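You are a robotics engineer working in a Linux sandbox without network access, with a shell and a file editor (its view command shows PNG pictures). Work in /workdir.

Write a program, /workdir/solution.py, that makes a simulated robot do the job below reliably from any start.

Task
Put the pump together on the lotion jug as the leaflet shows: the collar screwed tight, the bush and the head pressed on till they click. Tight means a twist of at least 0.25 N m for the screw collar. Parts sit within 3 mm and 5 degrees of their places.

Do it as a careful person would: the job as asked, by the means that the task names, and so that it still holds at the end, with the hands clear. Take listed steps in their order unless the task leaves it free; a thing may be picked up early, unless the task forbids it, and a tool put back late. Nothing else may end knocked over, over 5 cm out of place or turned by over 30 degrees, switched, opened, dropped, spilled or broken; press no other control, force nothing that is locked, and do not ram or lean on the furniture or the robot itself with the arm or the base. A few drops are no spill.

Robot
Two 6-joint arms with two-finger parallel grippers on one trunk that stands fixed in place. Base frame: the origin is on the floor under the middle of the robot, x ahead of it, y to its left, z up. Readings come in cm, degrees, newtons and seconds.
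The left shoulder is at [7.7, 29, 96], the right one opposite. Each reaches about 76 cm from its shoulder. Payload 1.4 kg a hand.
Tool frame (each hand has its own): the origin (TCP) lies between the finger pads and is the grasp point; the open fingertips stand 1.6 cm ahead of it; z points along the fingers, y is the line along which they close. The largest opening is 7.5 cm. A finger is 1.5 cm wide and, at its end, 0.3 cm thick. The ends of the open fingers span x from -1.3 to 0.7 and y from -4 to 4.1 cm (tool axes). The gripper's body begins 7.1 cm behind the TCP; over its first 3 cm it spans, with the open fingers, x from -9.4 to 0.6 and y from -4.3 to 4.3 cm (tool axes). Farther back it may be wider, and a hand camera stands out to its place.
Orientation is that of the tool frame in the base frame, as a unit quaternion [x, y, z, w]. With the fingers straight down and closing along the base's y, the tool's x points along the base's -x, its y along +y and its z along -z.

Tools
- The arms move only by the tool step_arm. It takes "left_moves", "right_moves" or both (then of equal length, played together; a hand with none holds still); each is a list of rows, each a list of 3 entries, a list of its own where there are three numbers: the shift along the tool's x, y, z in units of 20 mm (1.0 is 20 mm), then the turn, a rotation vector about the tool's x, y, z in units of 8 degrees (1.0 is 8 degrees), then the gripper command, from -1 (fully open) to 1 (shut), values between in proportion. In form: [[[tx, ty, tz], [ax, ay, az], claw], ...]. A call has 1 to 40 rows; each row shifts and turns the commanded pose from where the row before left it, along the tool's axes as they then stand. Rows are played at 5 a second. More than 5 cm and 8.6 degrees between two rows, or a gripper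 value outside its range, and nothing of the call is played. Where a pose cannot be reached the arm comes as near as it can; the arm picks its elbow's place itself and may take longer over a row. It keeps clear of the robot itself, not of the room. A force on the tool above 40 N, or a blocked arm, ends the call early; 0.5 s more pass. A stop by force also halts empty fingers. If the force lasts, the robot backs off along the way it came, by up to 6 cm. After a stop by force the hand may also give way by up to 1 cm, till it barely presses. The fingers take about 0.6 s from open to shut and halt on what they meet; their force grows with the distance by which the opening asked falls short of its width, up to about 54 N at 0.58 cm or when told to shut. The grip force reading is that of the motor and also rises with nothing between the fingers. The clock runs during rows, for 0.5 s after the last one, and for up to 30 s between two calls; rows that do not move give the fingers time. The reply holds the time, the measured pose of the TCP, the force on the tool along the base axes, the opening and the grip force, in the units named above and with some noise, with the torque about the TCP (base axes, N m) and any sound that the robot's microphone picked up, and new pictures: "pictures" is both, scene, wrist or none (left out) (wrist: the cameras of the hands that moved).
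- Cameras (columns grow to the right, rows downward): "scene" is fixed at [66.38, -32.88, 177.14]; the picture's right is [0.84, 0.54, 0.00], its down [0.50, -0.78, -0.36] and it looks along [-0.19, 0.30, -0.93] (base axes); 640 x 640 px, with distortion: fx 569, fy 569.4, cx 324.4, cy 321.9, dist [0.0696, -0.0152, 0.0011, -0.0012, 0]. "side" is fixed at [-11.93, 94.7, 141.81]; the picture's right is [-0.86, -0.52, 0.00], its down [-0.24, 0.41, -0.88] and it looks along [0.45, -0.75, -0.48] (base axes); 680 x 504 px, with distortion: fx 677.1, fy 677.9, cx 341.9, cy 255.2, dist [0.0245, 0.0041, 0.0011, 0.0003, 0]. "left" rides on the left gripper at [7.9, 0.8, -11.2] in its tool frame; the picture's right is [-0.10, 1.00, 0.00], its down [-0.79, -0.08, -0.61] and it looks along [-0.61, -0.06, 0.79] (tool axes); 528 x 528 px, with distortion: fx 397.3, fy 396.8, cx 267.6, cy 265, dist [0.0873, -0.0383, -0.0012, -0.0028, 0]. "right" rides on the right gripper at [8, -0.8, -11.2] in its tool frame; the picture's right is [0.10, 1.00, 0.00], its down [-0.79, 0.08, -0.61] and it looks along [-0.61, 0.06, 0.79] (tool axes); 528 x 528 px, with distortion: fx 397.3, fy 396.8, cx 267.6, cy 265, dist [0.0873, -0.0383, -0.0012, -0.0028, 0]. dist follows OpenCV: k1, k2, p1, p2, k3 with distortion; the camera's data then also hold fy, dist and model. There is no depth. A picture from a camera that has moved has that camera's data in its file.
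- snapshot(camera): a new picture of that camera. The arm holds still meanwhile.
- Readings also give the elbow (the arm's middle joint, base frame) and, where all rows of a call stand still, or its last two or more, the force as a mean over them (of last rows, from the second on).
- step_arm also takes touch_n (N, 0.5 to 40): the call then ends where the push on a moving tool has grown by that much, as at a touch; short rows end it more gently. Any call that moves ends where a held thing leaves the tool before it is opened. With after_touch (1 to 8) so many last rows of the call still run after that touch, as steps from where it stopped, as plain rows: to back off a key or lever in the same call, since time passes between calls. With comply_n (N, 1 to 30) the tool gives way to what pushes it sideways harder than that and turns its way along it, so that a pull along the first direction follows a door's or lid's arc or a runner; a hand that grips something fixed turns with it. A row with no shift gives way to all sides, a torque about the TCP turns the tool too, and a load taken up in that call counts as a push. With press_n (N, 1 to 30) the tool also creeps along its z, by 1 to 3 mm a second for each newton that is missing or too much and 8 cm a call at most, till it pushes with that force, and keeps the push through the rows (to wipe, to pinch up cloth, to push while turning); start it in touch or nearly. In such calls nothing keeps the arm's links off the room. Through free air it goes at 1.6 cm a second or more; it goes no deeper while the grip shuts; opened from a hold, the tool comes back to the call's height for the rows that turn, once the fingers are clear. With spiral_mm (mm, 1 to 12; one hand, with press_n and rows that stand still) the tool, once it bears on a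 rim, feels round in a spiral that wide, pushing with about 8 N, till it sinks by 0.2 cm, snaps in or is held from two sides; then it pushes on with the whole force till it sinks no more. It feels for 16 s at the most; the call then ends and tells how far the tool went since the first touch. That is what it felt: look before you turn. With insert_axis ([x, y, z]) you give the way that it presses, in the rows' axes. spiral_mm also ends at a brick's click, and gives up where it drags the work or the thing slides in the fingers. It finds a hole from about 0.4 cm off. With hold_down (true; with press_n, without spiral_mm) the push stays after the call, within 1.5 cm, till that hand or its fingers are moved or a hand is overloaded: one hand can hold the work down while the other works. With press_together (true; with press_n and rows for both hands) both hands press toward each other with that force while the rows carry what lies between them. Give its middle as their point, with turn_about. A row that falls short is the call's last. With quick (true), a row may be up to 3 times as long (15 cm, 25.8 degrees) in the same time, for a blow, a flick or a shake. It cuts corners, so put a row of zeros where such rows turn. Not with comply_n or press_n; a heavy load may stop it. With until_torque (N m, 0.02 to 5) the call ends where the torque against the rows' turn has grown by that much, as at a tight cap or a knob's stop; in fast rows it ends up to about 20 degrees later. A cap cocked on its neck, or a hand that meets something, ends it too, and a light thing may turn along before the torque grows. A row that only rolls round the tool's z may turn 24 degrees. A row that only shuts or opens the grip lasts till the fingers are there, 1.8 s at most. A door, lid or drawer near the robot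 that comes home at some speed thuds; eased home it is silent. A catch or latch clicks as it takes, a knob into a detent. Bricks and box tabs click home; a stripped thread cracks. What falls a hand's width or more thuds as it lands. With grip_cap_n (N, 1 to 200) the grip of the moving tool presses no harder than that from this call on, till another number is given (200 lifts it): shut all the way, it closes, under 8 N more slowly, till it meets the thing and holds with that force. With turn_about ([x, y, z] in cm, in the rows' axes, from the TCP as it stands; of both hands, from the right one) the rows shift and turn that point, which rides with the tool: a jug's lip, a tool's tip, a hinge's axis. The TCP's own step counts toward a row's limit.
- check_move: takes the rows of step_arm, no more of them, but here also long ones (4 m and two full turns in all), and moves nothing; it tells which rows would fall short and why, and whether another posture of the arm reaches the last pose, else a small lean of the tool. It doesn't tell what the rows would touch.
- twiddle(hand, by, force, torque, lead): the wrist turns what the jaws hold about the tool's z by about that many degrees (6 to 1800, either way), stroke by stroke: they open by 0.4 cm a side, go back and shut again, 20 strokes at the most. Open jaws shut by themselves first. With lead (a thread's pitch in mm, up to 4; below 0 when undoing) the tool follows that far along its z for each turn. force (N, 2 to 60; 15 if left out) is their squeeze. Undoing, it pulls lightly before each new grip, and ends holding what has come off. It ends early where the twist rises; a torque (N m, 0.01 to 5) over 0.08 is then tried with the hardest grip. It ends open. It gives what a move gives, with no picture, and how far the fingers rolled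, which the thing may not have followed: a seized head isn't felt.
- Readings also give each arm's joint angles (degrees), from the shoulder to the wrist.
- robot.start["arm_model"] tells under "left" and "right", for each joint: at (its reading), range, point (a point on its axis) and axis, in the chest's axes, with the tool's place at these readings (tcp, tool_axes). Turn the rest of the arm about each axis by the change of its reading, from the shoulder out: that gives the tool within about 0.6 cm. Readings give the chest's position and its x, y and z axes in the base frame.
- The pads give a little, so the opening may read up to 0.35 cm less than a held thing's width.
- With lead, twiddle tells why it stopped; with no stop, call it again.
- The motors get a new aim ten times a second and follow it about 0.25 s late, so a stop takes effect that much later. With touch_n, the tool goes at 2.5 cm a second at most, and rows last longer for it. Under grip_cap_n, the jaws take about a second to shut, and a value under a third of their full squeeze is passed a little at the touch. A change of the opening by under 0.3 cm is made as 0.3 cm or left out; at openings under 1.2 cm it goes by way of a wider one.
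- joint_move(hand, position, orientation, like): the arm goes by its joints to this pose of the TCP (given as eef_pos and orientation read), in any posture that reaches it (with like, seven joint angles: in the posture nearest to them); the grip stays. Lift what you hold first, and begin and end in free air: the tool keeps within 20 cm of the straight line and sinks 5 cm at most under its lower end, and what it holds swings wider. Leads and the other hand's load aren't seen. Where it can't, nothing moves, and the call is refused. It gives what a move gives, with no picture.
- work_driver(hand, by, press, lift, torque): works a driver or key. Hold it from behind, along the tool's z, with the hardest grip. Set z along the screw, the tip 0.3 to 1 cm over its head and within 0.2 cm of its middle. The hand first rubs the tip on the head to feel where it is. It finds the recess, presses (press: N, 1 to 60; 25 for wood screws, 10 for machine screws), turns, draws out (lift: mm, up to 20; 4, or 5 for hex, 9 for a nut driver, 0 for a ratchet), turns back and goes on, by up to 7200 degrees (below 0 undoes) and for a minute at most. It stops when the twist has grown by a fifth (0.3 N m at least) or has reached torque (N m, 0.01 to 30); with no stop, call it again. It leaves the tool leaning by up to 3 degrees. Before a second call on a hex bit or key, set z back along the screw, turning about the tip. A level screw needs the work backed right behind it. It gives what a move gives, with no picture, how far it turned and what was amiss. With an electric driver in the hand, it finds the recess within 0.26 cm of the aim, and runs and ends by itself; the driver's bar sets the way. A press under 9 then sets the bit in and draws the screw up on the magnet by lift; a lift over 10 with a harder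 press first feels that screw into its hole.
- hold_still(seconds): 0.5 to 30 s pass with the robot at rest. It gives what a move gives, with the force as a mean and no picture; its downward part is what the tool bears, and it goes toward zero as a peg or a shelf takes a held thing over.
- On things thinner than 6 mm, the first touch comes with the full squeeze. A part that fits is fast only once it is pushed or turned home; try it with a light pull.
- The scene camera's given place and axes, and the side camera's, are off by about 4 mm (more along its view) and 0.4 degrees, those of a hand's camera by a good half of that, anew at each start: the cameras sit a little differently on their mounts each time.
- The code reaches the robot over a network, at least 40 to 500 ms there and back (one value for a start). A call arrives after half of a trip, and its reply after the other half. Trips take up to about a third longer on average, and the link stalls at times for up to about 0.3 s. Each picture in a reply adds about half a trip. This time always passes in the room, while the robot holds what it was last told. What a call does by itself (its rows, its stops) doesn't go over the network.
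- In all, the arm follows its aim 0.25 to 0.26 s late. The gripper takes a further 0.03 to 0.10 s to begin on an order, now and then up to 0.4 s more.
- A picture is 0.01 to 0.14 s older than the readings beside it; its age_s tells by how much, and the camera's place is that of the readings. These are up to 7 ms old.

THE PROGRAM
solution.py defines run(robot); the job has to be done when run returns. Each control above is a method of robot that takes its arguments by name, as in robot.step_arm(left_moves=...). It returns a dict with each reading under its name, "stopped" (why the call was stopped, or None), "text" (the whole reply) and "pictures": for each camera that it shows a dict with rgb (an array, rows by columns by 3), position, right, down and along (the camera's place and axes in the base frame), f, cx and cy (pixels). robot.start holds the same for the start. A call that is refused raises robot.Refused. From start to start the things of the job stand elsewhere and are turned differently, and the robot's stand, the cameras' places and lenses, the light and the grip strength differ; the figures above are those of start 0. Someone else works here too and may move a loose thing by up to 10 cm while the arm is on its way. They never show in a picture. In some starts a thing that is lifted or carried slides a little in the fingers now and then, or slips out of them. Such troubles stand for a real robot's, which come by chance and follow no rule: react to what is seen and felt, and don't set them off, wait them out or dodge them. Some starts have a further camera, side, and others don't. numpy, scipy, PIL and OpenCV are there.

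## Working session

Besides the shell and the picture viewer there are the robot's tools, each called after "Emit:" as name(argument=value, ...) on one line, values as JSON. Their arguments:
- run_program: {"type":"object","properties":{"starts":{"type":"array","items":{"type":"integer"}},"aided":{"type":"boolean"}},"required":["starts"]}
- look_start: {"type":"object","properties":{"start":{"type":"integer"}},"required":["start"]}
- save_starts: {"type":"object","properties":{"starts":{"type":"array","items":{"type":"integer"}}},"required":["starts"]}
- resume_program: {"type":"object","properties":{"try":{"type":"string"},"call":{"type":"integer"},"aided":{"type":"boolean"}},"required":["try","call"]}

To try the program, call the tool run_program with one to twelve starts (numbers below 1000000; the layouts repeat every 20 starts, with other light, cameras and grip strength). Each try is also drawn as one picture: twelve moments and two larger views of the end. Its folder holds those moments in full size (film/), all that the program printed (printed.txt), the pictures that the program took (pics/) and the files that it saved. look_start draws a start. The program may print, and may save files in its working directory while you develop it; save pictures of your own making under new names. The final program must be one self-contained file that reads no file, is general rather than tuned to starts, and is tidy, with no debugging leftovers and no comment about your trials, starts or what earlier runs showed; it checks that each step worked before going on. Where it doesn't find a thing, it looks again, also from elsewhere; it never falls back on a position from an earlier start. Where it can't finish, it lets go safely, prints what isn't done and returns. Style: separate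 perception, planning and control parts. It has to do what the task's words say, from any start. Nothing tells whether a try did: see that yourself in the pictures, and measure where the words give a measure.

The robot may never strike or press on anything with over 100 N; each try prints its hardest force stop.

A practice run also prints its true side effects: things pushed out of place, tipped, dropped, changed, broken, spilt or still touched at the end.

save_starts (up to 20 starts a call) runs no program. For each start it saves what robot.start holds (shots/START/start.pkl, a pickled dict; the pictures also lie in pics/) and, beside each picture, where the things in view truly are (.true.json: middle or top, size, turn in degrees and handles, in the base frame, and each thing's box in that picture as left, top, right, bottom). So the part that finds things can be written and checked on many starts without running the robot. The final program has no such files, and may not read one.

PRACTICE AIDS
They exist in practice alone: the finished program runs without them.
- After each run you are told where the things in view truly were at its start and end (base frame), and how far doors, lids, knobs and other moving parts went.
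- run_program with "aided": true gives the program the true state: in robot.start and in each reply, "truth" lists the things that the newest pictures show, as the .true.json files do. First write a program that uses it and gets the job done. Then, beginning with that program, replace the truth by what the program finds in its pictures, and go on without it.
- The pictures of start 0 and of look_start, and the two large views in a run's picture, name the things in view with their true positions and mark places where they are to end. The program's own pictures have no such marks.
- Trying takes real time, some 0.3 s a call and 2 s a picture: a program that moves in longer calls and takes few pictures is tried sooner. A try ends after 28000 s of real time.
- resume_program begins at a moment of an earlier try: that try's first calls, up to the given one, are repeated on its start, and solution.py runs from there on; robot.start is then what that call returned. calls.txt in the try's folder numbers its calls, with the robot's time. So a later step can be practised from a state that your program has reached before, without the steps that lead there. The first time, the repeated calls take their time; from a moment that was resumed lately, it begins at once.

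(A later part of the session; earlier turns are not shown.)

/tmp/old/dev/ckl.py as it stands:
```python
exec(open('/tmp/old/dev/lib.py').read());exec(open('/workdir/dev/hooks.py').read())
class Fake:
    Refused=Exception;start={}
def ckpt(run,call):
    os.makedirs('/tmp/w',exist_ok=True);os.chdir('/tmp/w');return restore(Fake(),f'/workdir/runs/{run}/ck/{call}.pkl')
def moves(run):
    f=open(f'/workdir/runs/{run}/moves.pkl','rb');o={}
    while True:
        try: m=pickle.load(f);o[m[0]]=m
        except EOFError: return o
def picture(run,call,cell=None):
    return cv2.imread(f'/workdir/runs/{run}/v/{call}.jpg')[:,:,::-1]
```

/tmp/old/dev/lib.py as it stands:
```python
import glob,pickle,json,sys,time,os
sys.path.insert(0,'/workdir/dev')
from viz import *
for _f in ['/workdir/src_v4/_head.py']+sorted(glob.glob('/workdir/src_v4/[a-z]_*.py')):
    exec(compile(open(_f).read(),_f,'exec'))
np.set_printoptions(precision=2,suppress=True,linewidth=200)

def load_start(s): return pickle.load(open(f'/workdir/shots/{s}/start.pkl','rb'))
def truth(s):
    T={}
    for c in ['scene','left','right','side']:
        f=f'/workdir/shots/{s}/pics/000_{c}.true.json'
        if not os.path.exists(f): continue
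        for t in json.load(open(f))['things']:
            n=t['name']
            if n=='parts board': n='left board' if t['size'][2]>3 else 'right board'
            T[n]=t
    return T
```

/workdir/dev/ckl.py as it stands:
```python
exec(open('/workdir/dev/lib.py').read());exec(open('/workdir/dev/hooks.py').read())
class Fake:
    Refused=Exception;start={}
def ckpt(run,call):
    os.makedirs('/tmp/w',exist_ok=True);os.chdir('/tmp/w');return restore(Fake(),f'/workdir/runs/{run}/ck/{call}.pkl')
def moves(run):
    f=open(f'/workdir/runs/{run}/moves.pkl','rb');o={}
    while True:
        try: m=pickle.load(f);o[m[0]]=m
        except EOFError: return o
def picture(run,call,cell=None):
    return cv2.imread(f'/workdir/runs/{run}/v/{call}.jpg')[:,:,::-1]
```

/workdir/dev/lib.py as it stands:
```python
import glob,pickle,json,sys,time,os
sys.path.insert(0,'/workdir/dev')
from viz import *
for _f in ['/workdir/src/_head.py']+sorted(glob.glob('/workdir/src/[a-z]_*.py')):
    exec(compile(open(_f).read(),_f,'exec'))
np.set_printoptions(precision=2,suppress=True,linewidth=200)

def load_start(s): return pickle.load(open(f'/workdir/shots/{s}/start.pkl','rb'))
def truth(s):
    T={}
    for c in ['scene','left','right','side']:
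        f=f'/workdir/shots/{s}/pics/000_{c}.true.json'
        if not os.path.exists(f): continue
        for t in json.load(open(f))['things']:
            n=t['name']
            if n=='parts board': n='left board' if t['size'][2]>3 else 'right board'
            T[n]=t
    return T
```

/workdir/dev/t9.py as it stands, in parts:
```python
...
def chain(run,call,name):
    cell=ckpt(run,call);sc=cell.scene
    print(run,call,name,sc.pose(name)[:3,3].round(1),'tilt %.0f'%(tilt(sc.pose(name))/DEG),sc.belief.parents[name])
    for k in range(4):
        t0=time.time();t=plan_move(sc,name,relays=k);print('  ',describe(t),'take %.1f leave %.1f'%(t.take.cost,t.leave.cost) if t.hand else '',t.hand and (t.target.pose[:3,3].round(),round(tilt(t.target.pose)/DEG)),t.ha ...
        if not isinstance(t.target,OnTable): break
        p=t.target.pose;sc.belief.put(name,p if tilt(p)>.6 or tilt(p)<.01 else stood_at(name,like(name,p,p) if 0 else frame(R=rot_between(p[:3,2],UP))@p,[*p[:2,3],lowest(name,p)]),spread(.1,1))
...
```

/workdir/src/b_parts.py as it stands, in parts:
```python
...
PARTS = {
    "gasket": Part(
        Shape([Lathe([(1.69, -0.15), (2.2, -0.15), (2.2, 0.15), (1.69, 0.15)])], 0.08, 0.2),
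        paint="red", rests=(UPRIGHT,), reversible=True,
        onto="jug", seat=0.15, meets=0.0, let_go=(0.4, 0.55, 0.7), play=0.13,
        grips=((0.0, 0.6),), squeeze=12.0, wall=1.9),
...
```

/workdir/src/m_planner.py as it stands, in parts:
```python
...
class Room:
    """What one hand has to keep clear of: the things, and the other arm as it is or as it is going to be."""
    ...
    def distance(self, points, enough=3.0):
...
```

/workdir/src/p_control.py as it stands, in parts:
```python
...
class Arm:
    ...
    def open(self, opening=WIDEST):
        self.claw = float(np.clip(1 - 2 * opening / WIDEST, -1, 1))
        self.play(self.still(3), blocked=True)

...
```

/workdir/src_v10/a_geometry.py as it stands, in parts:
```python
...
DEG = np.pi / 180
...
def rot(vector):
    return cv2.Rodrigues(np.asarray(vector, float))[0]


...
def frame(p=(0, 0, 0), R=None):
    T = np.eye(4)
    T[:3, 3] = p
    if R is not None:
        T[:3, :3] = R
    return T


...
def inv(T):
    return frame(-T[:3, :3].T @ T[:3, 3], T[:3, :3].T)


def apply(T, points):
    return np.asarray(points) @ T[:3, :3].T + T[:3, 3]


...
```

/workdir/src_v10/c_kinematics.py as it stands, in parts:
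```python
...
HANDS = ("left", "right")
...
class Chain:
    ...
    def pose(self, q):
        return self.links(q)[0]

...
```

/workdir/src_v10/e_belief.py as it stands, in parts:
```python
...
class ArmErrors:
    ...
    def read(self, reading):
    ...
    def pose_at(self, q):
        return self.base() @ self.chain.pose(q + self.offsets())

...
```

```bash
cd /workdir && sed -n 135,470p src/m_planner.py
```

```text
    makeshift: bool = False


@cache
def holds(name):
    part, found = PARTS[name], []
    if part.form == "ball":
        return [Hold(frame([-x, 0, -z]), part.grips[0][1], 0.1 * z + 4 * max(x - 0.15, 0)) for x, z in BALL_BITES]
    arounds = range(-180, 180, 15) if part.form == "keyed" else [0]
    bites, slack = (WALL_BITES, 0.55) if part.wall else (BITES, 0.3)
    options = product(enumerate(part.grips), arounds, range(-150, 151, 10), bites, {part.wall, -part.wall})
    for (rank, (height, width)), around, lean, (x, z), y in options:
        tool = frame([0, 0, height]) @ pointing(around * DEG, lean * DEG) @ frame([-x, y, -z])
        risk = max(min(abs(around), 180 - abs(around)) - part.sway, 0) / 15
        if (risk <= 1 and part.shape.distance(apply(tool, pad_points(width + slack))).min() > 0.06
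                and PALM.distance(apply(inv(tool), part.shape.corners)).min() > 0.3):
            cost = 0.4 * rank + 0.4 * z + 3.5 * max(x - 0.15, 0) + 0.3 * abs(np.sin(around * DEG)) + 1.2 * risk
            found.append(Hold(tool, width, cost))
    for side, around in product(SIDES, range(10)) if part.flange else ():
        height, radius, thickness = part.flange
        tool = spin(around * DEG) @ frame([0, 0, height]) @ spin(side * np.pi / 2, (1, 0, 0))
        found.append(Hold(backed(tool, FINGERTIP + radius), thickness, 1.8))
    return found


def makeshift_holds(name, pose):
    """Holds round the middle of a part from all sides.

    The wider a hold, the more the part has to turn in settling; the shallower, the sooner it is squeezed out.
    """
    shape, found = SHAPES[name], []
    for azimuth, lean, x, z in product(range(0, 360, 15), range(-50, 61, 10), (-0.2, 0.2, 0.6), (0, 0.4, 0.8, 1.15)):
        tool = frame(shape.centre, pose[:3, :3].T) @ pointing(azimuth * DEG, lean * DEG) @ frame([-x, 0, -z])
        across = apply(inv(tool), shape.corners)[:, 1]
        if (width := np.ptp(across)) < WIDEST - 1.5:
            found.append((tool @ frame([0, across.min() + width / 2, 0]), width, 1.0 + 2.5 * z ** 2 + x ** 2))
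    narrowest = min(width for _, width, _ in found)
    return [Hold(tool, width, cost + 3 * min(width - narrowest, 1.5), makeshift=True) for tool, width, cost in found]


@cache
def symmetries(name):
    """The changes of a part's frame that leave it the same."""
    part, azimuths = PARTS[name], np.arange(0, 360, 10) * DEG
    if part.form == "ball":
        return np.array([spin(azimuth) @ spin(cant * DEG, (1, 0, 0)) @ pointing(0, lean * DEG)
                         for azimuth, cant, lean in product(azimuths, (0, 18, -18, 30, -30), range(0, 61, 10))])
    same = [spin(azimuth) for azimuth in azimuths] if part.form == "round" else [np.eye(4)]
    return np.array(same + [FLIP @ T for T in same if part.reversible])


def like(name, pose, reference):
    """Of the poses that leave a part the same, the one nearest to the reference."""
    part = PARTS[name]
    if part.form == "ball":
        return frame(pose[:3, 3], reference[:3, :3])
    if part.reversible and pose[:3, 2] @ reference[:3, 2] < 0:
        pose = pose @ FLIP
    if part.form == "round":
        return frame(pose[:3, 3], rot_between(reference[:3, 2], pose[:3, 2]) @ reference[:3, :3])
    return pose


def difference(name, pose, reference):
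    """How far a part is from a reference pose, in cm and in degrees."""
    step = gap(like(name, pose, reference), reference)
    return size(step[:3]), size(step[3:]) / DEG


def lifted(tools, height):
    return frame([0, 0, height]) @ tools


def backed(tools, distance):
    return tools @ frame([0, 0, -distance])


def lowest(name, pose):
    return apply(pose, SHAPES[name].corners)[:, 2].min()


def would_squeeze_out(scene, name, tool):
    """Whether a ball lies too near the edge of the pads. With each failed try, a little more is risked."""
    x, _, z = apply(inv(tool), scene.pose(name)[:3, 3])
    margin = min(PAD_CORNERS[0, 0] - x, FINGERTIP - z)
    return PARTS[name].form == "ball" and margin < 0.1 - 0.04 * len(scene.mishaps)


def posture_cost(arm, tools, others):
    """How awkward the tool's poses are for the arm, given the other poses that go with each."""
    q, room = arm.solve(tools)
    for poses in others:
        room = np.minimum(room, arm.solve(poses)[1])
    cost = sum(weight * np.maximum(1 - room / (ample * DEG), 0) ** 2 for weight, ample in ((1.4, 14), (0.8, 30)))
    cost += 0.15 * q[..., 5] ** 2 + 0.5 * (q[..., 4] - np.pi / 2) ** 2 + 8.0 * tools[..., 2, 1] ** 2
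    return np.where((room > 1.5 * DEG) & (np.abs(tools[..., 2, 1]) < STEEPEST_CANT), cost, np.inf)


def mishap_cost(scene, hand, tools):
    """The cost of trying much the same poses as have gone wrong before."""
    cost = np.zeros(len(tools))
    for failed in (tool for each, tool in scene.mishaps if each == hand):
        nearby = np.linalg.norm(tools[:, :3, 3] - failed[:3, 3], axis=1) < 5
        cost += nearby * (0.2 + 0.7 * np.exp(-2 * np.sum((tools - failed)[:, :3, :3] ** 2, (1, 2))))
    return cost


def tightness_cost(clearance, wanted):
    return 1.5 * max(1 - clearance / wanted, 0) ** 2 + 12 * max(0.08 - clearance, 0)


@dataclass
class Stance:
    """Where the tool is as the fingers shut or open, and how wide they are to be when open."""
    tool: np.ndarray
    opening: float
    cost: float
    height: float = 0.0


class Site:
    """A place where a hand is to take or leave a part. Each hold has a rough cost there, until it is rated closely."""

    def __init__(self, scene, hand, name, pose, ways, heights=(0.0,)):
        self.scene, self.hand, self.name, self.pose, self.holds, self.heights = scene, hand, name, pose, ways, heights
        self.frames = (frame(pose[:3, 3]) if PARTS[name].form == "ball" else pose) @ symmetries(name)
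        tools = self.frames[None] @ np.array([hold.tool for hold in ways])[:, None]
        likely = (tools[..., 2, 2] < 0.15) & (np.abs(tools[..., 2, 1]) < STEEPEST_CANT) & self.off_floor(tools)
        self.rough, tools = np.full(likely.shape, np.inf), tools[likely]
        self.rough[likely] = self.rate_roughly(scene.arms[hand], tools) + mishap_cost(scene, hand, tools)
        self.costs, self.stances = self.rough.min(1), {}

    @cached_property
    def room(self):
        return Room(self.scene, self.hand, [self.name])

    def off_floor(self, tools):
        """Which of the poses keep the hand from digging into what is under the part."""
        rows, widths = tools[..., 2, :], np.array([[hold.width] for hold in self.holds])
        depth = [np.min(rows @ np.c_[corners, np.ones(len(corners))].T, -1) for corners in (PAD_CORNERS, BODY_CORNERS)]
        fingers = depth[0] - np.abs(rows[..., 1]) * (widths / 2 + 0.4)
        return np.minimum(fingers + 0.3 - self.scene.support(self.pose[:3, 3]), depth[1] - TABLE) > -self.heights[-1]

    def rate(self, index):
        """Finds the best stance for a hold."""
        best = Stance(None, 0, np.inf)
        for k in np.argsort(self.rough[index]):
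            if self.rough[index, k] >= best.cost:
                break
            stance = self.rate_closely(self.frames[k] @ self.holds[index].tool, self.holds[index])
            stance.cost += self.rough[index, k]
            best = min(best, stance, key=lambda each: each.cost)
        self.stances[index], self.costs[index] = best, best.cost


class OnTable(Site):
    def rate_roughly(self, arm, tools):
        return posture_cost(arm, tools, [lifted(tools, 2.5), backed(tools, APPROACH)]) + 1.2 * (1 + tools[:, 2, 2])

    def rate_closely(self, tool, hold):
        stances, postures = [], self.scene.arms[self.hand].solve(np.array([tool, backed(tool, APPROACH)]))[0]
        cramped = tightness_cost(min(map(self.room.forearm_gap, postures)), 1.0)
        for height, (slack, cost) in product(self.heights, ((1.5, 0.0), (0.8, 0.5))):
            pose, opening = lifted(tool, height), min(hold.width + slack, WIDEST)
            clearance = self.room.clearance([pose, backed(pose, 1.5), backed(pose, APPROACH)], opening, enough=0.5)
            clearance = min(clearance, self.room.clearance(pose, hold.width, enough=0.5))
            cost += 3 * height + tightness_cost(clearance, 0.45) + 4 * np.clip(0.22 - clearance, 0, 0.12)
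            stances.append(Stance(tool, opening, cost + cramped, height))
            if clearance > 0.25:
                break
        return min(stances, key=lambda stance: stance.cost)


class OnJug(Site):
    def __init__(self, scene, hand, name, ways):
        super().__init__(scene, hand, name, seat_pose(scene, name), ways, PARTS[name].let_go)

    def rate_roughly(self, arm, tools):
        low = lifted(tools, self.heights[0])
        high = entry_pose(self.scene, self.name, clear_height(self.scene, self.name)) @ inv(self.pose) @ tools
        cost = posture_cost(arm, low, [high, backed(low, APPROACH)])
        crossing = np.maximum(SIDES[HANDS.index(self.hand)] * tools[:, 1, 2], 0)
        seen_end_on = unit(tools[:, :3, :3] @ self.scene.mounts[self.hand][:3, 3])[:, 2] > np.cos(29 * DEG)
        part, lean = PARTS[self.name], np.arccos(-tools[:, 2, 2])
        if part.form == "keyed":        # these need a push, and a level wrist gives way to that
            cost += 6 * np.maximum(lean - 50 * DEG, 0)
        return cost + 1.5 * (lean - 20 * DEG) ** 2 + 12 * crossing ** 2 + part.end_on * seen_end_on

    def rate_closely(self, tool, hold):
        stances, opening = [], min(hold.width + 1.0, WIDEST)
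        for rank, height in enumerate(self.heights):
            pose = lifted(tool, height)
            clearance = min(self.room.clearance(pose, width, enough=0.3) for width in (hold.width, opening))
            stances.append(Stance(tool, opening, 0.25 * rank + tightness_cost(clearance, 0.25), height))
            if clearance > 0.2:
                break
        return min(stances, key=lambda stance: stance.cost)


class InHand:
    """Stands in for the site of a part that is held already."""

    def __init__(self, scene, hand, name):
        pose = scene.belief.poses[name]
        tool = frame(-pose[:3, 3]) if PARTS[name].form == "ball" else inv(pose)
        self.holds = [Hold(tool, scene.openings[hand] + 0.1, 0.0)]
        self.costs, self.stances = np.zeros(1), {0: Stance(None, 0, 0.0)}


@dataclass
class Transfer:
    """A hand's way with a part from one site to the next. The cost is that of all the way to the jug."""
    hand: str = None
    hold: Hold = None
    take: Stance = None
    leave: Stance = None
    target: Site = None
    cost: float = np.inf


def likely_chain(legs):
    """The cost of the chain of transfers that seems cheapest, and for each leg its hand, hold, start and end."""
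    onward = [(0.0, [])] * max(len(ends) for _, ends in legs[-1].values())
    for leg in reversed(legs):
        options = []
        for hand, (starts, ends) in leg.items():
            leaving = np.array([end.costs + cost for end, (cost, _) in zip(ends, onward)])
            holding = [hold.cost for hold in starts[0].holds]
            costs = np.array([start.costs for start in starts]) + leaving.min(0) + holding
            ways = costs.argmin(1)
            options.append([(costs[k, way], [(hand, way, starts[k], ends[end]), *onward[end][1]])
                            for k, (way, end) in enumerate(zip(ways, leaving[:, ways].argmin(0)))])
        onward = [min(each, key=lambda option: option[0]) for each in zip(*options)]
    return onward[0]


def plan_chain(legs, detour, limit):
    """The first transfer of the cheapest chain, if that costs less than the limit.

    Each leg gives, for each hand that may do it, the sites where it may start and those where it may end.
    """
    while True:
        cost, chain = likely_chain(legs)
        cost += detour * (len(legs) - 1)
        if cost >= limit:
            return Transfer()
        unrated = [(site, way) for _, way, *sites in chain for site in sites if way not in site.stances]
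        if not unrated:
            hand, way, start, end = chain[0]
            return Transfer(hand, start.holds[way], start.stances[way], end.stances[way], end, cost)
        for site, way in unrated:
            site.rate(way)


def cheapest(options):
    return min(options, key=lambda option: option.cost)


def top_of(scene, name):
    return apply(scene.pose(name), [0, 0, SHAPES[name].corners[:, 2].max()])


def mouth(scene, name):
    """The middle of the top of the thing that centres a part."""
    return top_of(scene, PARTS[name].onto)


def seat_pose(scene, name):
    """Where a part is to end: upright over the neck, its front toward the label."""
    pose = scene.pose("jug") @ frame([0, 0, PARTS[name].seat]) @ spin(np.pi)
    pose[:2, 3] = mouth(scene, name)[:2]
    return pose


def entry_pose(scene, name, height):
    """Where a part is to be on its way down: over its seat, and in line with the stem if that has come to lean."""
    pose, middle, onto = lifted(seat_pose(scene, name), height), mouth(scene, name), scene.pose(PARTS[name].onto)
    return frame(middle, rot_between(UP, onto[:3, 2])) @ frame(-middle) @ pose if tilt(onto) > 3.5 * DEG else pose


def height_over_seat(scene, name):
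    return scene.pose(name)[2, 3] - seat_pose(scene, name)[2, 3]


def miss(scene, name):
    """The level shift that brings a part's axis into the middle of the mouth that it has to pass."""
    pose, middle = like(name, scene.pose(name), np.eye(4)), mouth(scene, name)
    return middle - pose[:3, 3] - pose[:3, 2] * (middle[2] - pose[2, 3]) / pose[2, 2]


def clear_height(scene, name):
    """How high over its seat a part has to be, to pass over all that is fitted."""
    top = max(apply(scene.pose(each), SHAPES[each].corners)[:, 2].max() for each in scene.assembly() if each != name)
    return max(top - lowest(name, seat_pose(scene, name)) + 1.5, PARTS[name].let_go[-1] + 1.0)


def free_spots(scene, name):
    """For each hand, a level spot with room all round and within easy reach."""
    grid = table_grid((scene.front_edge() + 9, 62), (-46, 46), 1.0).reshape(-1, 3)
    grid[:, 2] = scene.support(grid)
    room = np.full(len(grid), SHAPES[name].radius + 3.5)
    for thing in scene.things([name]):
        local = apply(inv(scene.pose(thing)), grid + [0, 0, 0.3])
        if thing in BOARDS:
            room = np.minimum(room, 2.0 + np.abs(np.abs(local[:, :2]).max(1) - 12.75))
        room = np.min([room] + [solid.distance(local) for solid in SHAPES[thing].solids[thing in BOARDS:]], axis=0)
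    return [grid[np.argmax(room - 0.1 * np.linalg.norm(grid[:, :2] - [38, 20 * side], axis=1))] for side in SIDES]


def spare_places(scene, name):
    """The poses in which a part can be laid down for a while."""
    others, rails = scene.solids([name]), [apply(scene.pose(BOARDS[0]), RAILS)] * (name == "gasket")
    for spot, rest in product(free_spots(scene, name) + rails, list(resting_poses(name))):
        points = apply(frame(spot) @ rest, SHAPES[name].corners) + [0, 0, 0.35]
        steady = np.ptp(points[:, 2]) < 8
        if steady and all(shape.distance(apply(inv(place), points)).min() > 0.3 for shape, place in others):
            yield frame(spot) @ rest


def stood_at(name, pose, spot):
    """A part turned as in the pose, with its origin over a spot and its lowest point at the spot's height."""
    pose = frame(spot, pose[:3, :3])
    return lifted(pose, spot[2] - lowest(name, pose))


def askew(name, place, pose):
    """A resting pose, tipped toward the way in which the part is turned now, no farther than it can rock back from."""
    turn = rot_vector(rot_between(pose[2, :3], place[2, :3]))
    tipped = place @ frame(R=rot(turn / max(1, size(turn) / (30 * DEG))))
    return stood_at(name, tipped, [*place[:2, 3], lowest(name, place)])


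class Logistics:
    """The ways of a part to the jug: straight there, or by way of one or two places on the table."""

    def __init__(self, scene, name, detour):
```

```bash
cd /workdir && cat src/t_task.py
```

```text
# ======================================================================================
# The job 2: taking, carrying and fitting parts
# ======================================================================================

PECKS = ((0, 0), (0.15, 0), (-0.15, 0), (0.07, 0.13), (0.07, -0.13), (-0.08, 0.2), (-0.08, -0.2))   # along, across
PUSH_HELD, PUSH_FREE = 20, 36       # N. A part that is held is pressed less hard, since it may wrench the stem.
TIGHT = 0.48                        # N m as read, which includes the wrist's friction


def take(cell, name, transfer):
    """Brings the fingers round a loose part, looking on the way, shuts them on it and lifts it."""
    scene, arm, planned = cell.scene, cell.arms[transfer.hand], cell.scene.pose(name)

    def grasp():
        return like(name, scene.pose(name), planned) @ inv(planned) @ transfer.take.tool

    def leeway():
        return Room(scene, arm.hand, [name]).clearance(grasp(), transfer.take.opening, enough=0.3)

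    def sighted(afresh):
        view, seen = observe(cell, arm.hand)
        support = view.supports.get(name, 0)
        if afresh and support < (0.55 if shiny(name) else 0.65) and find_part(view, name, beat=support + 0.08):
            seen[name] = True
        shift, turn = difference(name, scene.pose(name), planned)
        if seen[name] is False:
            scene.lose(name)
            raise Setback(f"the {name} is not where it was")
        log("  sighted", shift, turn, "leeway", leeway(), planned_leeway)  #dev
        if turn > 8 or shift > 1.5 or shift > 0.7 and leeway() < planned_leeway - 0.1:
            raise Setback(f"the {name} does not lie as it seemed to")
        return bool(seen[name])

    planned_leeway = leeway()
    cell.park(other(arm.hand))
    arm.go_to(backed(grasp(), APPROACH), transfer.take.opening)
    found = sighted(afresh=True)
    arm.glide(backed(grasp(), 1.8))
    if not sighted(afresh=not found) and not found:
        scene.lose(name)
        raise Setback(f"the {name} cannot be made out")
    arm.glide(grasp(), 0.2)
    sighted(afresh=False)
    arm.settle(grasp())
    log("grasp error", gap(arm.tool, grasp()) * [1, 1, 1, 57, 57, 57], apply(inv(arm.tool), scene.pose(name)[:3, 3]))  #dev
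    if size(gap(arm.tool, grasp())[:3]) > NEAR_MISS or would_squeeze_out(scene, name, arm.tool):
        raise Setback(f"the fingers have not come round the {name}")
    arm.shut(GENTLE if transfer.hold.makeshift else PARTS[name].squeeze)
    log("opening", arm.opening, transfer.hold.width)  #dev
    if not (arm.opening > 0.15 if transfer.hold.makeshift else arm.grips(transfer.hold.width)):
        raise Setback(f"the fingers did not shut on the {name}")
    scene.sounds.clear()
    scene.belief.attach(name, arm.hand)
    if transfer.hold.makeshift:
        scene.belief.loosen(name, doubts(name, 0.3, 15))
    else:
        meant, aligned = inv(transfer.take.tool) @ planned, not (PARTS[name].wall or PARTS[name].form == "ball")
        scene.belief.loosen(name, doubts(name, 0.15, 3))
        scene.belief.constrain(arm.hand, name, lambda pose: (pose - meant)[1, 2:], (DEG if aligned else 9, 0.06))
    lift_clear(cell, arm, name)
    check_hold(cell, arm, name)


def lift_clear(cell, arm, name):
    """Lifts a held part off the table, or off the jug and all that is on it."""
    scene = cell.scene
    if scene.off_axis(name) < 4:
        rise = clear_height(scene, name) - height_over_seat(scene, name)
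    else:
        rise = TABLE + 3.3 - lowest(name, scene.pose(name))
    if rise > 0.3:
        arm.glide(lifted(arm.tool, rise))


def check_hold(cell, arm, name, strict=True):
    """Sees how the part lies in the fingers now. Gives what the picture shows to be there."""
    scene = cell.scene
    scene.belief.loosen(name, scene.slack(name) / 100 + doubts(name, 0.02, 0.3))
    view, seen = observe(cell, arm.hand)
    if not arm.holding():
        raise Setback(f"the {name} has left the fingers")
    if not seen[name]:
        scene.belief.loosen(name, 2 * scene.slack(name))
        seen[name] = view.measure(name)
    if not seen[name] and PARTS[name].form != "ball" and find_in_hand(view, name):
        raise Setback(f"the {name} has swivelled in the fingers")
    if strict and seen[name] is False:
        raise Setback(f"the {name} is not in the fingers as it was")
    return seen


def tool_for(scene, name, pose, near):
    """The pose of the tool, close to the one given, that brings the part that it holds to a pose."""
    held = scene.belief.poses[name]
    return like(name, pose, near @ held) @ inv(held)


def set_down(cell, name, transfer):
    """Lays a held part on the table. It is first looked at from a height at which it could swivel freely."""
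    scene, arm, pose = cell.scene, cell.arms[transfer.hand], lifted(transfer.target.pose, transfer.leave.height)
    low = tool_for(scene, name, pose, transfer.leave.tool)
    radius = np.linalg.norm(apply(scene.belief.poses[name], SHAPES[name].corners)[:, ::2], axis=1).max()
    heights = np.linspace(max(3.0, lowest(name, pose) + radius + 1.5 - low[2, 3]), 3.0, 4)
    cell.park(other(arm.hand))
    arm.go_to(lifted(low, next((each for each in heights if arm.model.solve(lifted(low, each))[1] > 0), 3.0)))
    check_hold(cell, arm, name, strict=False)
    arm.glide(tool_for(scene, name, lifted(pose, 1.0), arm.tool), 0.3)
    check_hold(cell, arm, name, strict=False)
    arm.lower(tool_for(scene, name, lifted(pose, 0.05), arm.tool))
    arm.open(transfer.leave.opening)
    scene.belief.attach(name, None)
    scene.belief.loosen(name, doubts(name, 0.25 + transfer.leave.height, 4))
    arm.back_off()
    observe(cell, arm.hand)


def look_from_both(cell, arm, name):
    """Sees with both hands' cameras how a held part stands over the jug."""
    sights = check_hold(cell, arm, name), observe(cell, other(arm.hand))[1]
    for things in (("jug", PARTS[name].onto), (name,)):
        if not any(seen[thing] for seen in sights for thing in things):
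            raise Setback(f"the {things[0]} cannot be made out")


def line_up(cell, arm, name, height):
    """Comes down to a height over the seat, again and again, until both cameras see the part on the axis."""
    scene, bias = cell.scene, np.zeros(3)
    for attempt in range(5):
        for extra, pace in ((1.0, 0.3), (0.0, 0.2)):
            arm.glide(frame(bias) @ tool_for(scene, name, entry_pose(scene, name, height + extra), arm.tool), pace)
        look_from_both(cell, arm, name)
        off, turn = miss(scene, name), difference(name, scene.pose(name), entry_pose(scene, name, height))[1]
        log("miss", off, "turn", turn, "height", height_over_seat(scene, name) - height)  #dev
        if size(off) < PARTS[name].play * (1 + 0.25 * attempt) and turn < 2 + 0.5 * attempt:
            return
        bias += 0.5 * np.clip(off, -0.2, 0.2) * (attempt > 0)
    raise Setback(f"the {name} does not line up")


def bring_down(cell, arm, name, height):
    """Lowers a part that is lined up. Where it lands on the rim, it is tried again a little to this side or that."""
    scene, part, start = cell.scene, PARTS[name], arm.tool
    outward, probe = spin(heading(start[:3, 3] - arm.model.chain.base)), max(height, part.safe - 0.7)

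    def at(level):
        shift = apply(outward, [part.aim + np.sign(part.aim) * along, across, 0])
        return frame(shift) @ tool_for(scene, name, entry_pose(scene, name, level), start)

    def has_entered(leeway):
        return height_over_seat(scene, name) < part.safe + leeway and size(miss(scene, name)) < 0.55

    for attempt, (along, across) in enumerate(PECKS):
        if attempt:
            arm.glide(at(part.meets + 1.2), 0.3)
            scene.jolt()
            look_from_both(cell, arm, name)
            arm.glide(at(part.meets + 0.7), 0.2)
        arm.lower(at(probe))
        log("down", attempt, miss(scene, name), height_over_seat(scene, name), "probe", probe, "lean", tilt(scene.pose(part.onto)) / DEG)  #dev
        if has_entered(0):
            break
    if has_entered(0) and name == "bush":       # it stands the piston upright as it goes down
        enter_seated(scene, part.onto)
        arm.lower(at(probe - 0.2))
    if has_entered(0) and probe > height + 0.1:
        arm.lower(at(height))
    scene.jolt()
    check_hold(cell, arm, name)
    log("down at", height_over_seat(scene, name), "for", height)  #dev
    if not has_entered(0.1):
        raise Setback(f"the {name} met something on its way down")


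def put_on(cell, name, transfer):
    """Carries a held part over the jug, lines it up, lowers it and lets go."""
    scene, arm, part, leave = cell.scene, cell.arms[transfer.hand], PARTS[name], transfer.leave
    last = part.meets + 0.55 if part.safe else leave.height
    high = tool_for(scene, name, entry_pose(scene, name, max(clear_height(scene, name), last + 1.3)), leave.tool)
    low = tool_for(scene, name, lifted(seat_pose(scene, name), leave.height), leave.tool)
    take_stations(cell, arm.hand, [high, low, backed(low, APPROACH)], mouth(scene, name))
    scene.belief.loosen(name, scene.slack(name) / 12)
    check_hold(cell, arm, name)
    observe(cell, other(arm.hand))
    line_up(cell, arm, name, last)
    if part.safe:
        bring_down(cell, arm, name, max(leave.height, part.waits - 0.15))
    if leave.height < part.waits:
        if bush_has_popped(scene):
            raise Setback("the bush has popped out of its catch")
        arm.shut(FIRMEST)
        arm.press_till_click(name, scene.pose(name)[:3, 3], height_over_seat(scene, name), PUSH_HELD)
    let_go(cell, arm, name, leave.opening)


def let_go(cell, arm, name, opening):
    """Opens the fingers over the jug, draws them back, and sees where the part has come to rest."""
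    scene = cell.scene
    height = height_over_seat(scene, name)
    arm.open(opening)
    scene.lose(name)
    scene.jolt()
    arm.back_off()
    views = [observe(cell, hand)[0] for hand in HANDS]
    if not see_on_jug(scene, views, name, height, yaws=[0]):
        if name in scene.latched or PARTS[name].sunk and "thud" not in scene.sounds:
            enter_seated(scene, name)


def check_rest(scene, name):
    """Sees to it that a part on the jug rests as it should; if not, it counts as loose again."""
    part, height = PARTS[name], height_over_seat(scene, name)
    turn = difference(name, scene.pose(name), seat_pose(scene, name))[1]
    log("rests", name, "height", height, "miss", miss(scene, name), "turn", turn)  #dev
    if part.form != "ball" and (height > part.waits + 0.45 or size(miss(scene, name)) > 0.45
                                or turn > (2.5 if part.form == "keyed" else 8)):
        scene.belief.attach(name, None)
        raise Setback(f"the {name} does not sit right")


def reach_for(scene, name, *arguments):
    hand, turn = plan_reach(scene, name, *arguments)
    if hand is None:
        raise Impasse(f"neither hand can get at the {name}")
    return hand, turn


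def press_home(cell, name):
    """Presses a part down with the fingertips until it clicks. The bush is pressed through the clip, if that is on."""
    scene, spot, opening = cell.scene, np.array([0.6, 0, FINGERTIP]), PARTS[name].pressed_at
    upper = "clip" if name == "bush" and "clip" in scene.assembly() else name

    def top():
        return top_of(scene, upper)

    def over(height):
        return frame(top() + height * UP, turn) @ frame(-spot)

    wide = opening and opening + 1.2
    hand, turn = reach_for(scene, upper, top(), spot, wide)
    arm = cell.arms[hand]
    take_stations(cell, hand, [backed(over(0.4), APPROACH), over(0)], top(), wide)
    for back, pace in ((1.2, 0.5), (0.0, 0.2)):
        observe(cell, hand)
        arm.glide(backed(over(0.4), back), pace)
    for each in HANDS:
        observe(cell, each)
    log("press error", gap(arm.tool, over(0.4))[:3])  #dev
    if size(gap(arm.tool, over(0.4))[:2]) > 0.12:
        arm.glide(over(0.3), 0.2)
    arm.open(opening)
    start = arm.tool
    arm.press_till_click(name, top(), apply(start, spot)[2] - top()[2] + PARTS[name].waits, PUSH_FREE)
    arm.glide(lifted(start, 0.5), 0.3)
    arm.open(wide)
    scene.jolt()
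    scene.belief.loosen(name, doubts(name, (0, 0, PARTS[name].waits), 1.5))
    arm.back_off()
    for each in HANDS:
        observe(cell, each)
    log("pressed", scene.sounds, height_over_seat(scene, name))  #dev
    if name not in scene.latched:
        raise Setback(f"the {name} has not clicked")


def screw_tight(cell, name):
    """Screws the collar down stroke by stroke, and then pulls it tight."""
    scene, spot, stroke, width = cell.scene, np.array([0, 0, 0.6]), 80 * DEG, PARTS[name].grips[0][1]

    def middle():
        return scene.pose(name)[:3, 3]

    def grip():
        return frame(middle() + 0.3 * UP, turn) @ frame(-spot)

    def turned(tool, angle):
        return frame(middle()) @ spin(angle) @ frame(-middle()) @ tool

    def arc(angle, drop=0.0):
        shares = np.linspace(0, 1, int(abs(angle) / (3 * DEG)) + 2)[1:]
        return [lifted(turned(arm.tool, angle * share), -drop * share) for share in shares]

    def holds_fast():
        return any(arm.twist(arc(-degrees * DEG)) > TIGHT for degrees in np.arange(1.5, 8, 0.75))

    hand, turn = reach_for(scene, name, middle() - 0.4 * UP, spot, width + 1.6, stroke)
    arm, jams = cell.arms[hand], 0
    swept = [turned(grip(), -stroke * share) for share in (0, 0.5, 1)]
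    take_stations(cell, hand, [backed(grip(), APPROACH), *swept], middle(), width + 1.6)
    observe(cell, hand)
    for _ in range(20):
        arm.glide(grip(), 0.3)
        for each in HANDS:
            observe(cell, each)
        height = height_over_seat(scene, name)
        arm.settle(grip())
        arm.shut(FIRMEST)
        if not arm.grips(width):
            raise Setback(f"the fingers did not shut on the {name}")
        stopped = arm.trace(arc(-stroke, 0.16), until_torque=0.3)["stopped"]
        log("stroke", height, bool(stopped), "tilt", tilt(scene.pose(name)) / DEG)  #dev
        tight = stopped and height < 0.3 and holds_fast()
        if stopped and height >= 0.3:
            jams += 1
            arm.trace(arc(turn_onto(UP, arm.tool[:3, 1], turn[:, 1]) + 20 * DEG * (jams > 1)), until_torque=0.6)
        if stopped:
            arm.relax()
        arm.open(width + 1.6)
        scene.jolt()
        scene.belief.loosen(name, doubts(name, 0.08, 0.5))
        if tight or jams > 3:
            break
        arm.follow(arm.waypoints(arc(turn_onto(UP, arm.tool[:3, 1], turn[:, 1]))))
    arm.back_off(APPROACH + 1)
    if not tight:
        raise Setback(f"the {name} does not come tight")


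# ======================================================================================
# The job 3: the steps in their order, and what to do when one fails
# ======================================================================================

def recover(cell):
    """After a setback: notes what has left the fingers, and draws the hands back from what they were at."""
    scene = cell.scene
    for arm in cell.arms.values():
        with suppress(Setback):
            arm.relax()
            name = scene.held_by(arm.hand)
            if name and arm.holding() and name not in scene.latched:
                lift_clear(cell, arm, name)
                continue
            if name:
                scene.lose(name)
            if arm.claw == 1.0:
                arm.open(min(arm.opening + 1.2, WIDEST))
            if Room(scene, arm.hand).clearance(arm.tool, arm.opening) < 2.0 or name:
                arm.back_off()


def finish(cell, name):
    """Makes fast a part that rests on the jug. One that has clicked is never pulled off again."""
    if name not in cell.scene.latched:
        check_rest(cell.scene, name)
        if PARTS[name].pressed_at is not None:
            press_home(cell, name)
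        elif name == "collar":
            screw_tight(cell, name)


def move_part(cell, name, transfer):
    """Carries out the next piece of a transfer, and remembers where it went wrong if it does."""
    log(name, describe(transfer))  #dev
    scene, loose = cell.scene, cell.scene.is_loose(name)
    if transfer.hand is None and loose and not scene.found_as_lost(name):
        scene.lose(name)
        raise Setback(f"there is no way to take the {name} as it seems to lie")
    if transfer.hand is None:
        raise Impasse(f"there is no way to handle the {name}")
    try:
        (take if loose else put_on if isinstance(transfer.target, OnJug) else set_down)(cell, name, transfer)
    except Setback:
        scene.mishaps.append((transfer.hand, (transfer.take if loose else transfer.leave).tool))
        raise


def bush_has_popped(scene):
    return "bush" in scene.assembly() and "bush" not in scene.latched


def mend_catch(cell, name):
    """Takes a step toward pressing the bush home again, for which the hands have to be empty."""
    scene = cell.scene
    if "head" in scene.assembly():      # lifting it off would draw the piston out with it
        raise Impasse("the bush has popped out of its catch under the head")
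    if scene.belief.parents[name] in HANDS:
        move_part(cell, name, plan_move(scene, name, direct=False))
    else:
        press_home(cell, "bush")


def fit_part(cell, name):
    """Takes a part from wherever it is to its place, one step at a time."""
    scene, patience, relays = cell.scene, 3, 0
    scene.mishaps.clear()
    for _ in range(30):
        try:
            if not scene.knows(name):
                search(cell, name)
            elif name != "bush" and bush_has_popped(scene):
                mend_catch(cell, name)
            elif name in scene.assembly():
                finish(cell, name)
                if not bush_has_popped(scene):
                    return
            else:
                loose = scene.is_loose(name)
                transfer = plan_move(scene, name, loose or patience > 0 or PARTS[name].form == "ball", relays)
                patience = 3 * bool(transfer.hand and not transfer.hold.makeshift) if loose else patience - 1
                move_part(cell, name, transfer)
                relays += scene.is_loose(name)
        except Setback as setback:
            print(f"{name}: {setback}")
            log("SETBACK", name, setback)  #dev
            recover(cell)
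    raise Impasse(f"the {name} would not go into place")


def stand_down(cell):
    """Lays down what is held, and takes both hands away."""
    recover(cell)
    for hand in HANDS:
        with suppress(Setback):
            if name := cell.scene.held_by(hand):
                transfer = plan_move(cell.scene, name, direct=False)
                if transfer.hand:
                    set_down(cell, name, transfer)
    for hand in HANDS:
        with suppress(Setback):
            cell.park(hand)


def run(robot):
    cell, left_to_do = Cell(robot), list(PARTS)
    try:
        survey(cell)
        for name in PARTS:
            fit_part(cell, name)
            left_to_do.remove(name)
    except Exception as trouble:        # whatever it is, the hands have to end empty and clear
        print(f"Giving up: {trouble}.")
    stand_down(cell)
    print("Not fitted: " + ", ".join(left_to_do) if left_to_do else "The pump is together.")
```

```bash
cd /workdir && cat > dev/audit.py <<'E'
# least gap of palm + camera to the things along each move of dev runs (scene taken from the last checkpoint)
exec(open('/workdir/dev/ckl.py').read())
import sys
for d in sorted(glob.glob('/workdir/runs/%s*'%sys.argv[1])):
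    run=os.path.basename(d)
    if not os.path.exists(d+'/moves.pkl'): continue
    M=moves(run);cks=sorted(int(os.path.basename(f)[:-4]) for f in glob.glob(d+'/ck/*.pkl'))
    out=[]
    for a,b in zip(cks,cks[1:]+[10**6]):
        cell=ckpt(run,a);sc=cell.scene;tag=pickle.load(open(f'{d}/ck/{a}.pkl','rb'))['tag']
        name=[n for n in PARTS if tag.endswith(n)]
        rooms={h:Room(sc,h,name if tag.startswith('before') else ()) for h in HANDS}
        for c in [c for c in M if a<c<=b]:
            _,h,(q0,goal,aim0),aim,q1,rows,o,stop=M[c];arm=sc.arms[h]
            T=arm.chain.pose(aim0);E=inv(arm.chain.pose(aim0))@arm.chain.pose(q0)
            fix0=arm.pose_at(q0)@inv(arm.chain.pose(q0));fix1=arm.pose_at(q1)@inv(arm.chain.pose(q1))
            worst=(9,None)
            for k,r in enumerate(rows):
                T=T@frame(np.array(r[0])*2,rot(np.array(r[1])*8*DEG))
                t=(fix0 if k<len(rows)/2 else fix1)@T
                g=rooms[h].distance(apply(t,rooms[h].body),1.0)
                if g<worst[0]: worst=(g,k,t[:3,3].round(0))
            if worst[0]<0.45 and not stop: out.append('%d %s %s gap %.2f row %d/%d %s'%(c,h[0],tag,worst[0],worst[1],len(rows),worst[2]))
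    print(run,*out,sep='\n   ',flush=True)
E
(OMP_NUM_THREADS=1 timeout 550 python dev/audit.py 053 > /tmp/a53.txt 2>&1 &  OMP_NUM_THREADS=1 timeout 550 python dev/audit.py 052 > /tmp/a52.txt 2>&1; wait); cat /tmp/a53.txt /tmp/a52.txt | cut -c1-120 | head -150
```

```text
053_start520
   386 r before screw_tight collar gap 0.26 row 17/29 [47. -4. 87.]
   393 r before screw_tight collar gap 0.21 row 21/29 [47. -4. 87.]
   394 r before screw_tight collar gap 0.29 row 0/4 [47. -4. 87.]
   400 r before screw_tight collar gap 0.14 row 22/29 [47. -4. 87.]
   401 r before screw_tight collar gap 0.26 row 0/4 [47. -4. 87.]
   411 r before screw_tight collar gap 0.39 row 1/4 [47. -3. 87.]
053_start521
   296 r before put_on collar gap 0.43 row 8/11 [52. -8. 87.]
   299 r before put_on collar gap 0.43 row 0/14 [52. -8. 87.]
   369 r before screw_tight collar gap 0.35 row 26/29 [52. -8. 87.]
   371 r before screw_tight collar gap 0.37 row 14/29 [53. -8. 87.]
   376 r before screw_tight collar gap 0.35 row 1/4 [53. -8. 87.]
   378 r before screw_tight collar gap 0.07 row 19/29 [52. -8. 87.]
   380 r before screw_tight collar gap 0.19 row 17/29 [53. -8. 87.]
   381 r before screw_tight collar gap 0.43 row 0/3 [53. -8. 87.]
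   386 r before screw_tight collar gap 0.35 row 19/29 [53. -8. 87.]
   388 r before screw_tight collar gap 0.39 row 26/29 [53. -8. 87.]
   389 r before screw_tight collar gap 0.31 row 0/3 [53. -8. 87.]
   396 r before screw_tight collar gap 0.21 row 24/29 [52. -8. 87.]
   398 r before screw_tight collar gap 0.23 row 23/29 [53. -8. 87.]
   399 r before screw_tight collar gap 0.29 row 0/3 [53. -8. 87.]
   402 r before screw_tight collar gap 0.13 row 1/4 [53. -8. 87.]
   405 r before screw_tight collar gap 0.44 row 0/3 [53. -8. 87.]
   409 r before screw_tight collar gap 0.41 row 0/4 [53. -8. 87.]
   412 r before screw_tight collar gap 0.33 row 0/15 [53. -8. 87.]
053_start524
   309 l before screw_tight collar gap 0.29 row 15/29 [48.  2. 87.]
   323 l before screw_tight collar gap 0.35 row 14/29 [48.  2. 87.]
   325 l before screw_tight collar gap 0.27 row 16/29 [48.  2. 87.]
   332 l before screw_tight collar gap 0.37 row 14/29 [48.  2. 87.]
   334 l before screw_tight collar gap 0.27 row 15/29 [48.  2. 87.]
   341 l before screw_tight collar gap 0.15 row 0/3 [48.  2. 87.]
   342 l before screw_tight collar gap 0.13 row 0/3 [48.  3. 87.]
   343 l before screw_tight collar gap 0.11 row 0/4 [48.  3. 87.]
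   346 l before screw_tight collar gap 0.25 row 0/15 [48.  2. 87.]
053_start525
053_start527
   628 r before set_down head gap 0.44 row 4/7 [ 36. -27.  78.]
   630 r before set_down head gap 0.44 row 0/14 [ 36. -27.  78.]
053_start528
   65 l before take barrel gap 0.26 row 8/11 [76. 36. 78.]
   67 l before take barrel gap 0.33 row 2/7 [76. 36. 78.]
   69 l before take barrel gap -0.16 row 0/18 [76. 36. 77.]
   390 r before screw_tight collar gap 0.23 row 15/29 [52. -3. 87.]
   391 r before screw_tight collar gap 0.29 row 0/5 [52. -3. 87.]
   395 r before screw_tight collar gap 0.41 row 16/29 [51. -3. 87.]
   397 r before screw_tight collar gap 0.38 row 15/29 [51. -3. 87.]
   398 r before screw_tight collar gap 0.34 row 0/3 [52. -3. 87.]
   403 r before screw_tight collar gap 0.30 row 26/29 [51. -3. 87.]
   405 r before screw_tight collar gap 0.36 row 24/29 [52. -3. 87.]
   406 r before screw_tight collar gap 0.37 row 0/3 [51. -3. 87.]
   410 r before screw_tight collar gap 0.21 row 1/4 [52. -3. 87.]
   414 r before screw_tight collar gap 0.33 row 0/3 [52. -3. 87.]
   415 r before screw_tight collar gap 0.25 row 0/3 [52. -3. 87.]
   416 r before screw_tight collar gap 0.29 row 0/4 [52. -3. 87.]
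   417 r before screw_tight collar gap 0.29 row 0/4 [52. -3. 87.]
   418 r before screw_tight collar gap 0.31 row 0/4 [52. -3. 87.]
053_start530
   75 l before put_on barrel gap 0.39 row 11/14 [38. -3. 88.]
   79 l before take steel ball gap 0.07 row 2/10 [38. -2. 88.]
   80 l before take steel ball gap 0.01 row 6/9 [39.  3. 88.]
   81 l before take steel ball gap -0.25 row 2/9 [39.  4. 88.]
   83 l before take steel ball gap -0.40 row 26/38 [41.  7. 86.]
053_start536
   191 l before take piston gap 0.32 row 8/11 [43. 26. 77.]
053_start539
   316 r before screw_tight collar gap 0.44 row 26/29 [ 52. -13.  87.]
   332 r before screw_tight collar gap 0.40 row 26/29 [ 52. -13.  87.]
   340 r before screw_tight collar gap 0.34 row 26/29 [ 52. -13.  87.]
   342 r before screw_tight collar gap 0.42 row 15/29 [ 52. -13.  87.]
   348 r before screw_tight collar gap 0.42 row 25/29 [ 52. -13.  87.]
053_start552
053_start558
   315 r before screw_tight collar gap 0.03 row 16/29 [ 52. -13.  87.]
   323 r before screw_tight collar gap 0.33 row 26/29 [ 53. -12.  87.]
   325 r before screw_tight collar gap 0.43 row 16/29 [ 53. -13.  87.]
053_start578
   321 r before screw_tight collar gap 0.27 row 15/29 [ 52. -13.  87.]
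   336 r before screw_tight collar gap 0.41 row 16/29 [ 53. -13.  87.]
   352 r before screw_tight collar gap 0.31 row 15/29 [ 52. -13.  87.]
   353 r before screw_tight collar gap 0.43 row 0/5 [ 53. -13.  87.]
   357 r before screw_tight collar gap 0.41 row 26/29 [ 53. -13.  87.]
   359 r before screw_tight collar gap 0.42 row 16/29 [ 52. -13.  87.]
052_start439
   329 r before screw_tight collar gap 0.08 row 21/29 [ 52. -14.  87.]
   330 r before screw_tight collar gap 0.35 row 0/5 [ 52. -14.  87.]
   351 r before screw_tight collar gap 0.17 row 19/29 [ 52. -14.  87.]
   352 r before screw_tight collar gap 0.29 row 0/4 [ 52. -14.  87.]
052_start459
   344 r before screw_tight collar gap 0.41 row 24/29 [ 52. -13.  87.]
   351 r before screw_tight collar gap 0.44 row 25/29 [ 52. -13.  87.]
   368 r before screw_tight collar gap 0.25 row 26/29 [ 52. -13.  87.]
   370 r before screw_tight collar gap 0.43 row 15/29 [ 52. -13.  87.]
052_start479
   344 r before screw_tight collar gap 0.38 row 21/29 [ 52. -14.  87.]
   353 r before screw_tight collar gap 0.39 row 20/29 [ 52. -14.  87.]
   359 r before screw_tight collar gap 0.45 row 26/29 [ 52. -13.  87.]
   361 r before screw_tight collar gap 0.44 row 24/29 [ 52. -13.  87.]
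052_start499
   363 r before screw_tight collar gap 0.33 row 24/29 [ 52. -13.  87.]
   365 r before screw_tight collar gap 0.26 row 18/29 [ 52. -14.  87.]
   378 r before screw_tight collar gap 0.35 row 0/4 [ 52. -14.  87.]
   383 r before screw_tight collar gap 0.30 row 21/29 [ 52. -14.  87.]
   387 r before screw_tight collar gap 0.38 row 2/4 [ 52. -14.  87.]
   392 r before screw_tight collar gap 0.39 row 2/3 [ 52. -14.  87.]
052_start522
052_start523
   346 r before screw_tight collar gap 0.37 row 16/29 [47. -3. 87.]
   351 r before screw_tight collar gap 0.38 row 24/29 [47. -3. 87.]
   353 r before screw_tight collar gap 0.25 row 16/29 [47. -3. 87.]
052_start526
052_start529
   326 r before screw_tight collar gap 0.43 row 25/29 [47. -3. 87.]
   334 r before screw_tight collar gap 0.37 row 24/29 [47. -3. 87.]
   350 r before screw_tight collar gap 0.35 row 23/29 [47. -3. 87.]
052_start531
   330 r before screw_tight collar gap 0.35 row 15/29 [52. -4. 87.]
   336 r before screw_tight collar gap 0.42 row 15/29 [52. -3. 87.]
   338 r before screw_tight collar gap 0.41 row 15/29 [52. -3. 87.]
   354 r before screw_tight collar gap 0.31 row 15/29 [52. -4. 87.]
   360 r before screw_tight collar gap 0.41 row 14/29 [52. -3. 87.]
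   362 r before screw_tight collar gap 0.33 row 15/29 [52. -4. 87.]
   367 r before screw_tight collar gap 0.18 row 15/29 [52. -3. 87.]
   369 r before screw_tight collar gap -0.13 row 14/29 [52. -4. 87.]
   370 r before screw_tight collar gap 0.10 row 0/6 [52. -4. 87.]
   374 r before screw_tight collar gap 0.23 row 2/4 [53. -4. 87.]
   375 r before screw_tight collar gap 0.33 row 0/4 [52. -4. 87.]
   380 r before screw_tight collar gap 0.38 row 2/4 [52. -3. 87.]
   381 r before screw_tight collar gap 0.32 row 1/4 [52. -3. 87.]
   384 r before screw_tight collar gap 0.44 row 0/16 [52. -3. 87.]
   425 r before take clip gap 0.25 row 8/11 [ 66. -35.  76.]
   427 r before take clip gap 0.43 row 0/4 [ 66. -35.  76.]
052_start532
052_start538
052_start551
   344 r before screw_tight collar gap 0.30 row 15/29 [53. -4. 87.]
   351 r before screw_tight collar gap 0.39 row 15/29 [52. -4. 87.]
   356 r before screw_tight collar gap 0.39 row 14/29 [53. -3. 87.]
   403 r before take clip gap 0.33 row 8/11 [ 67. -35.  76.]
   405 r before take clip gap 0.27 row 0/4 [ 67. -35.  76.]
```

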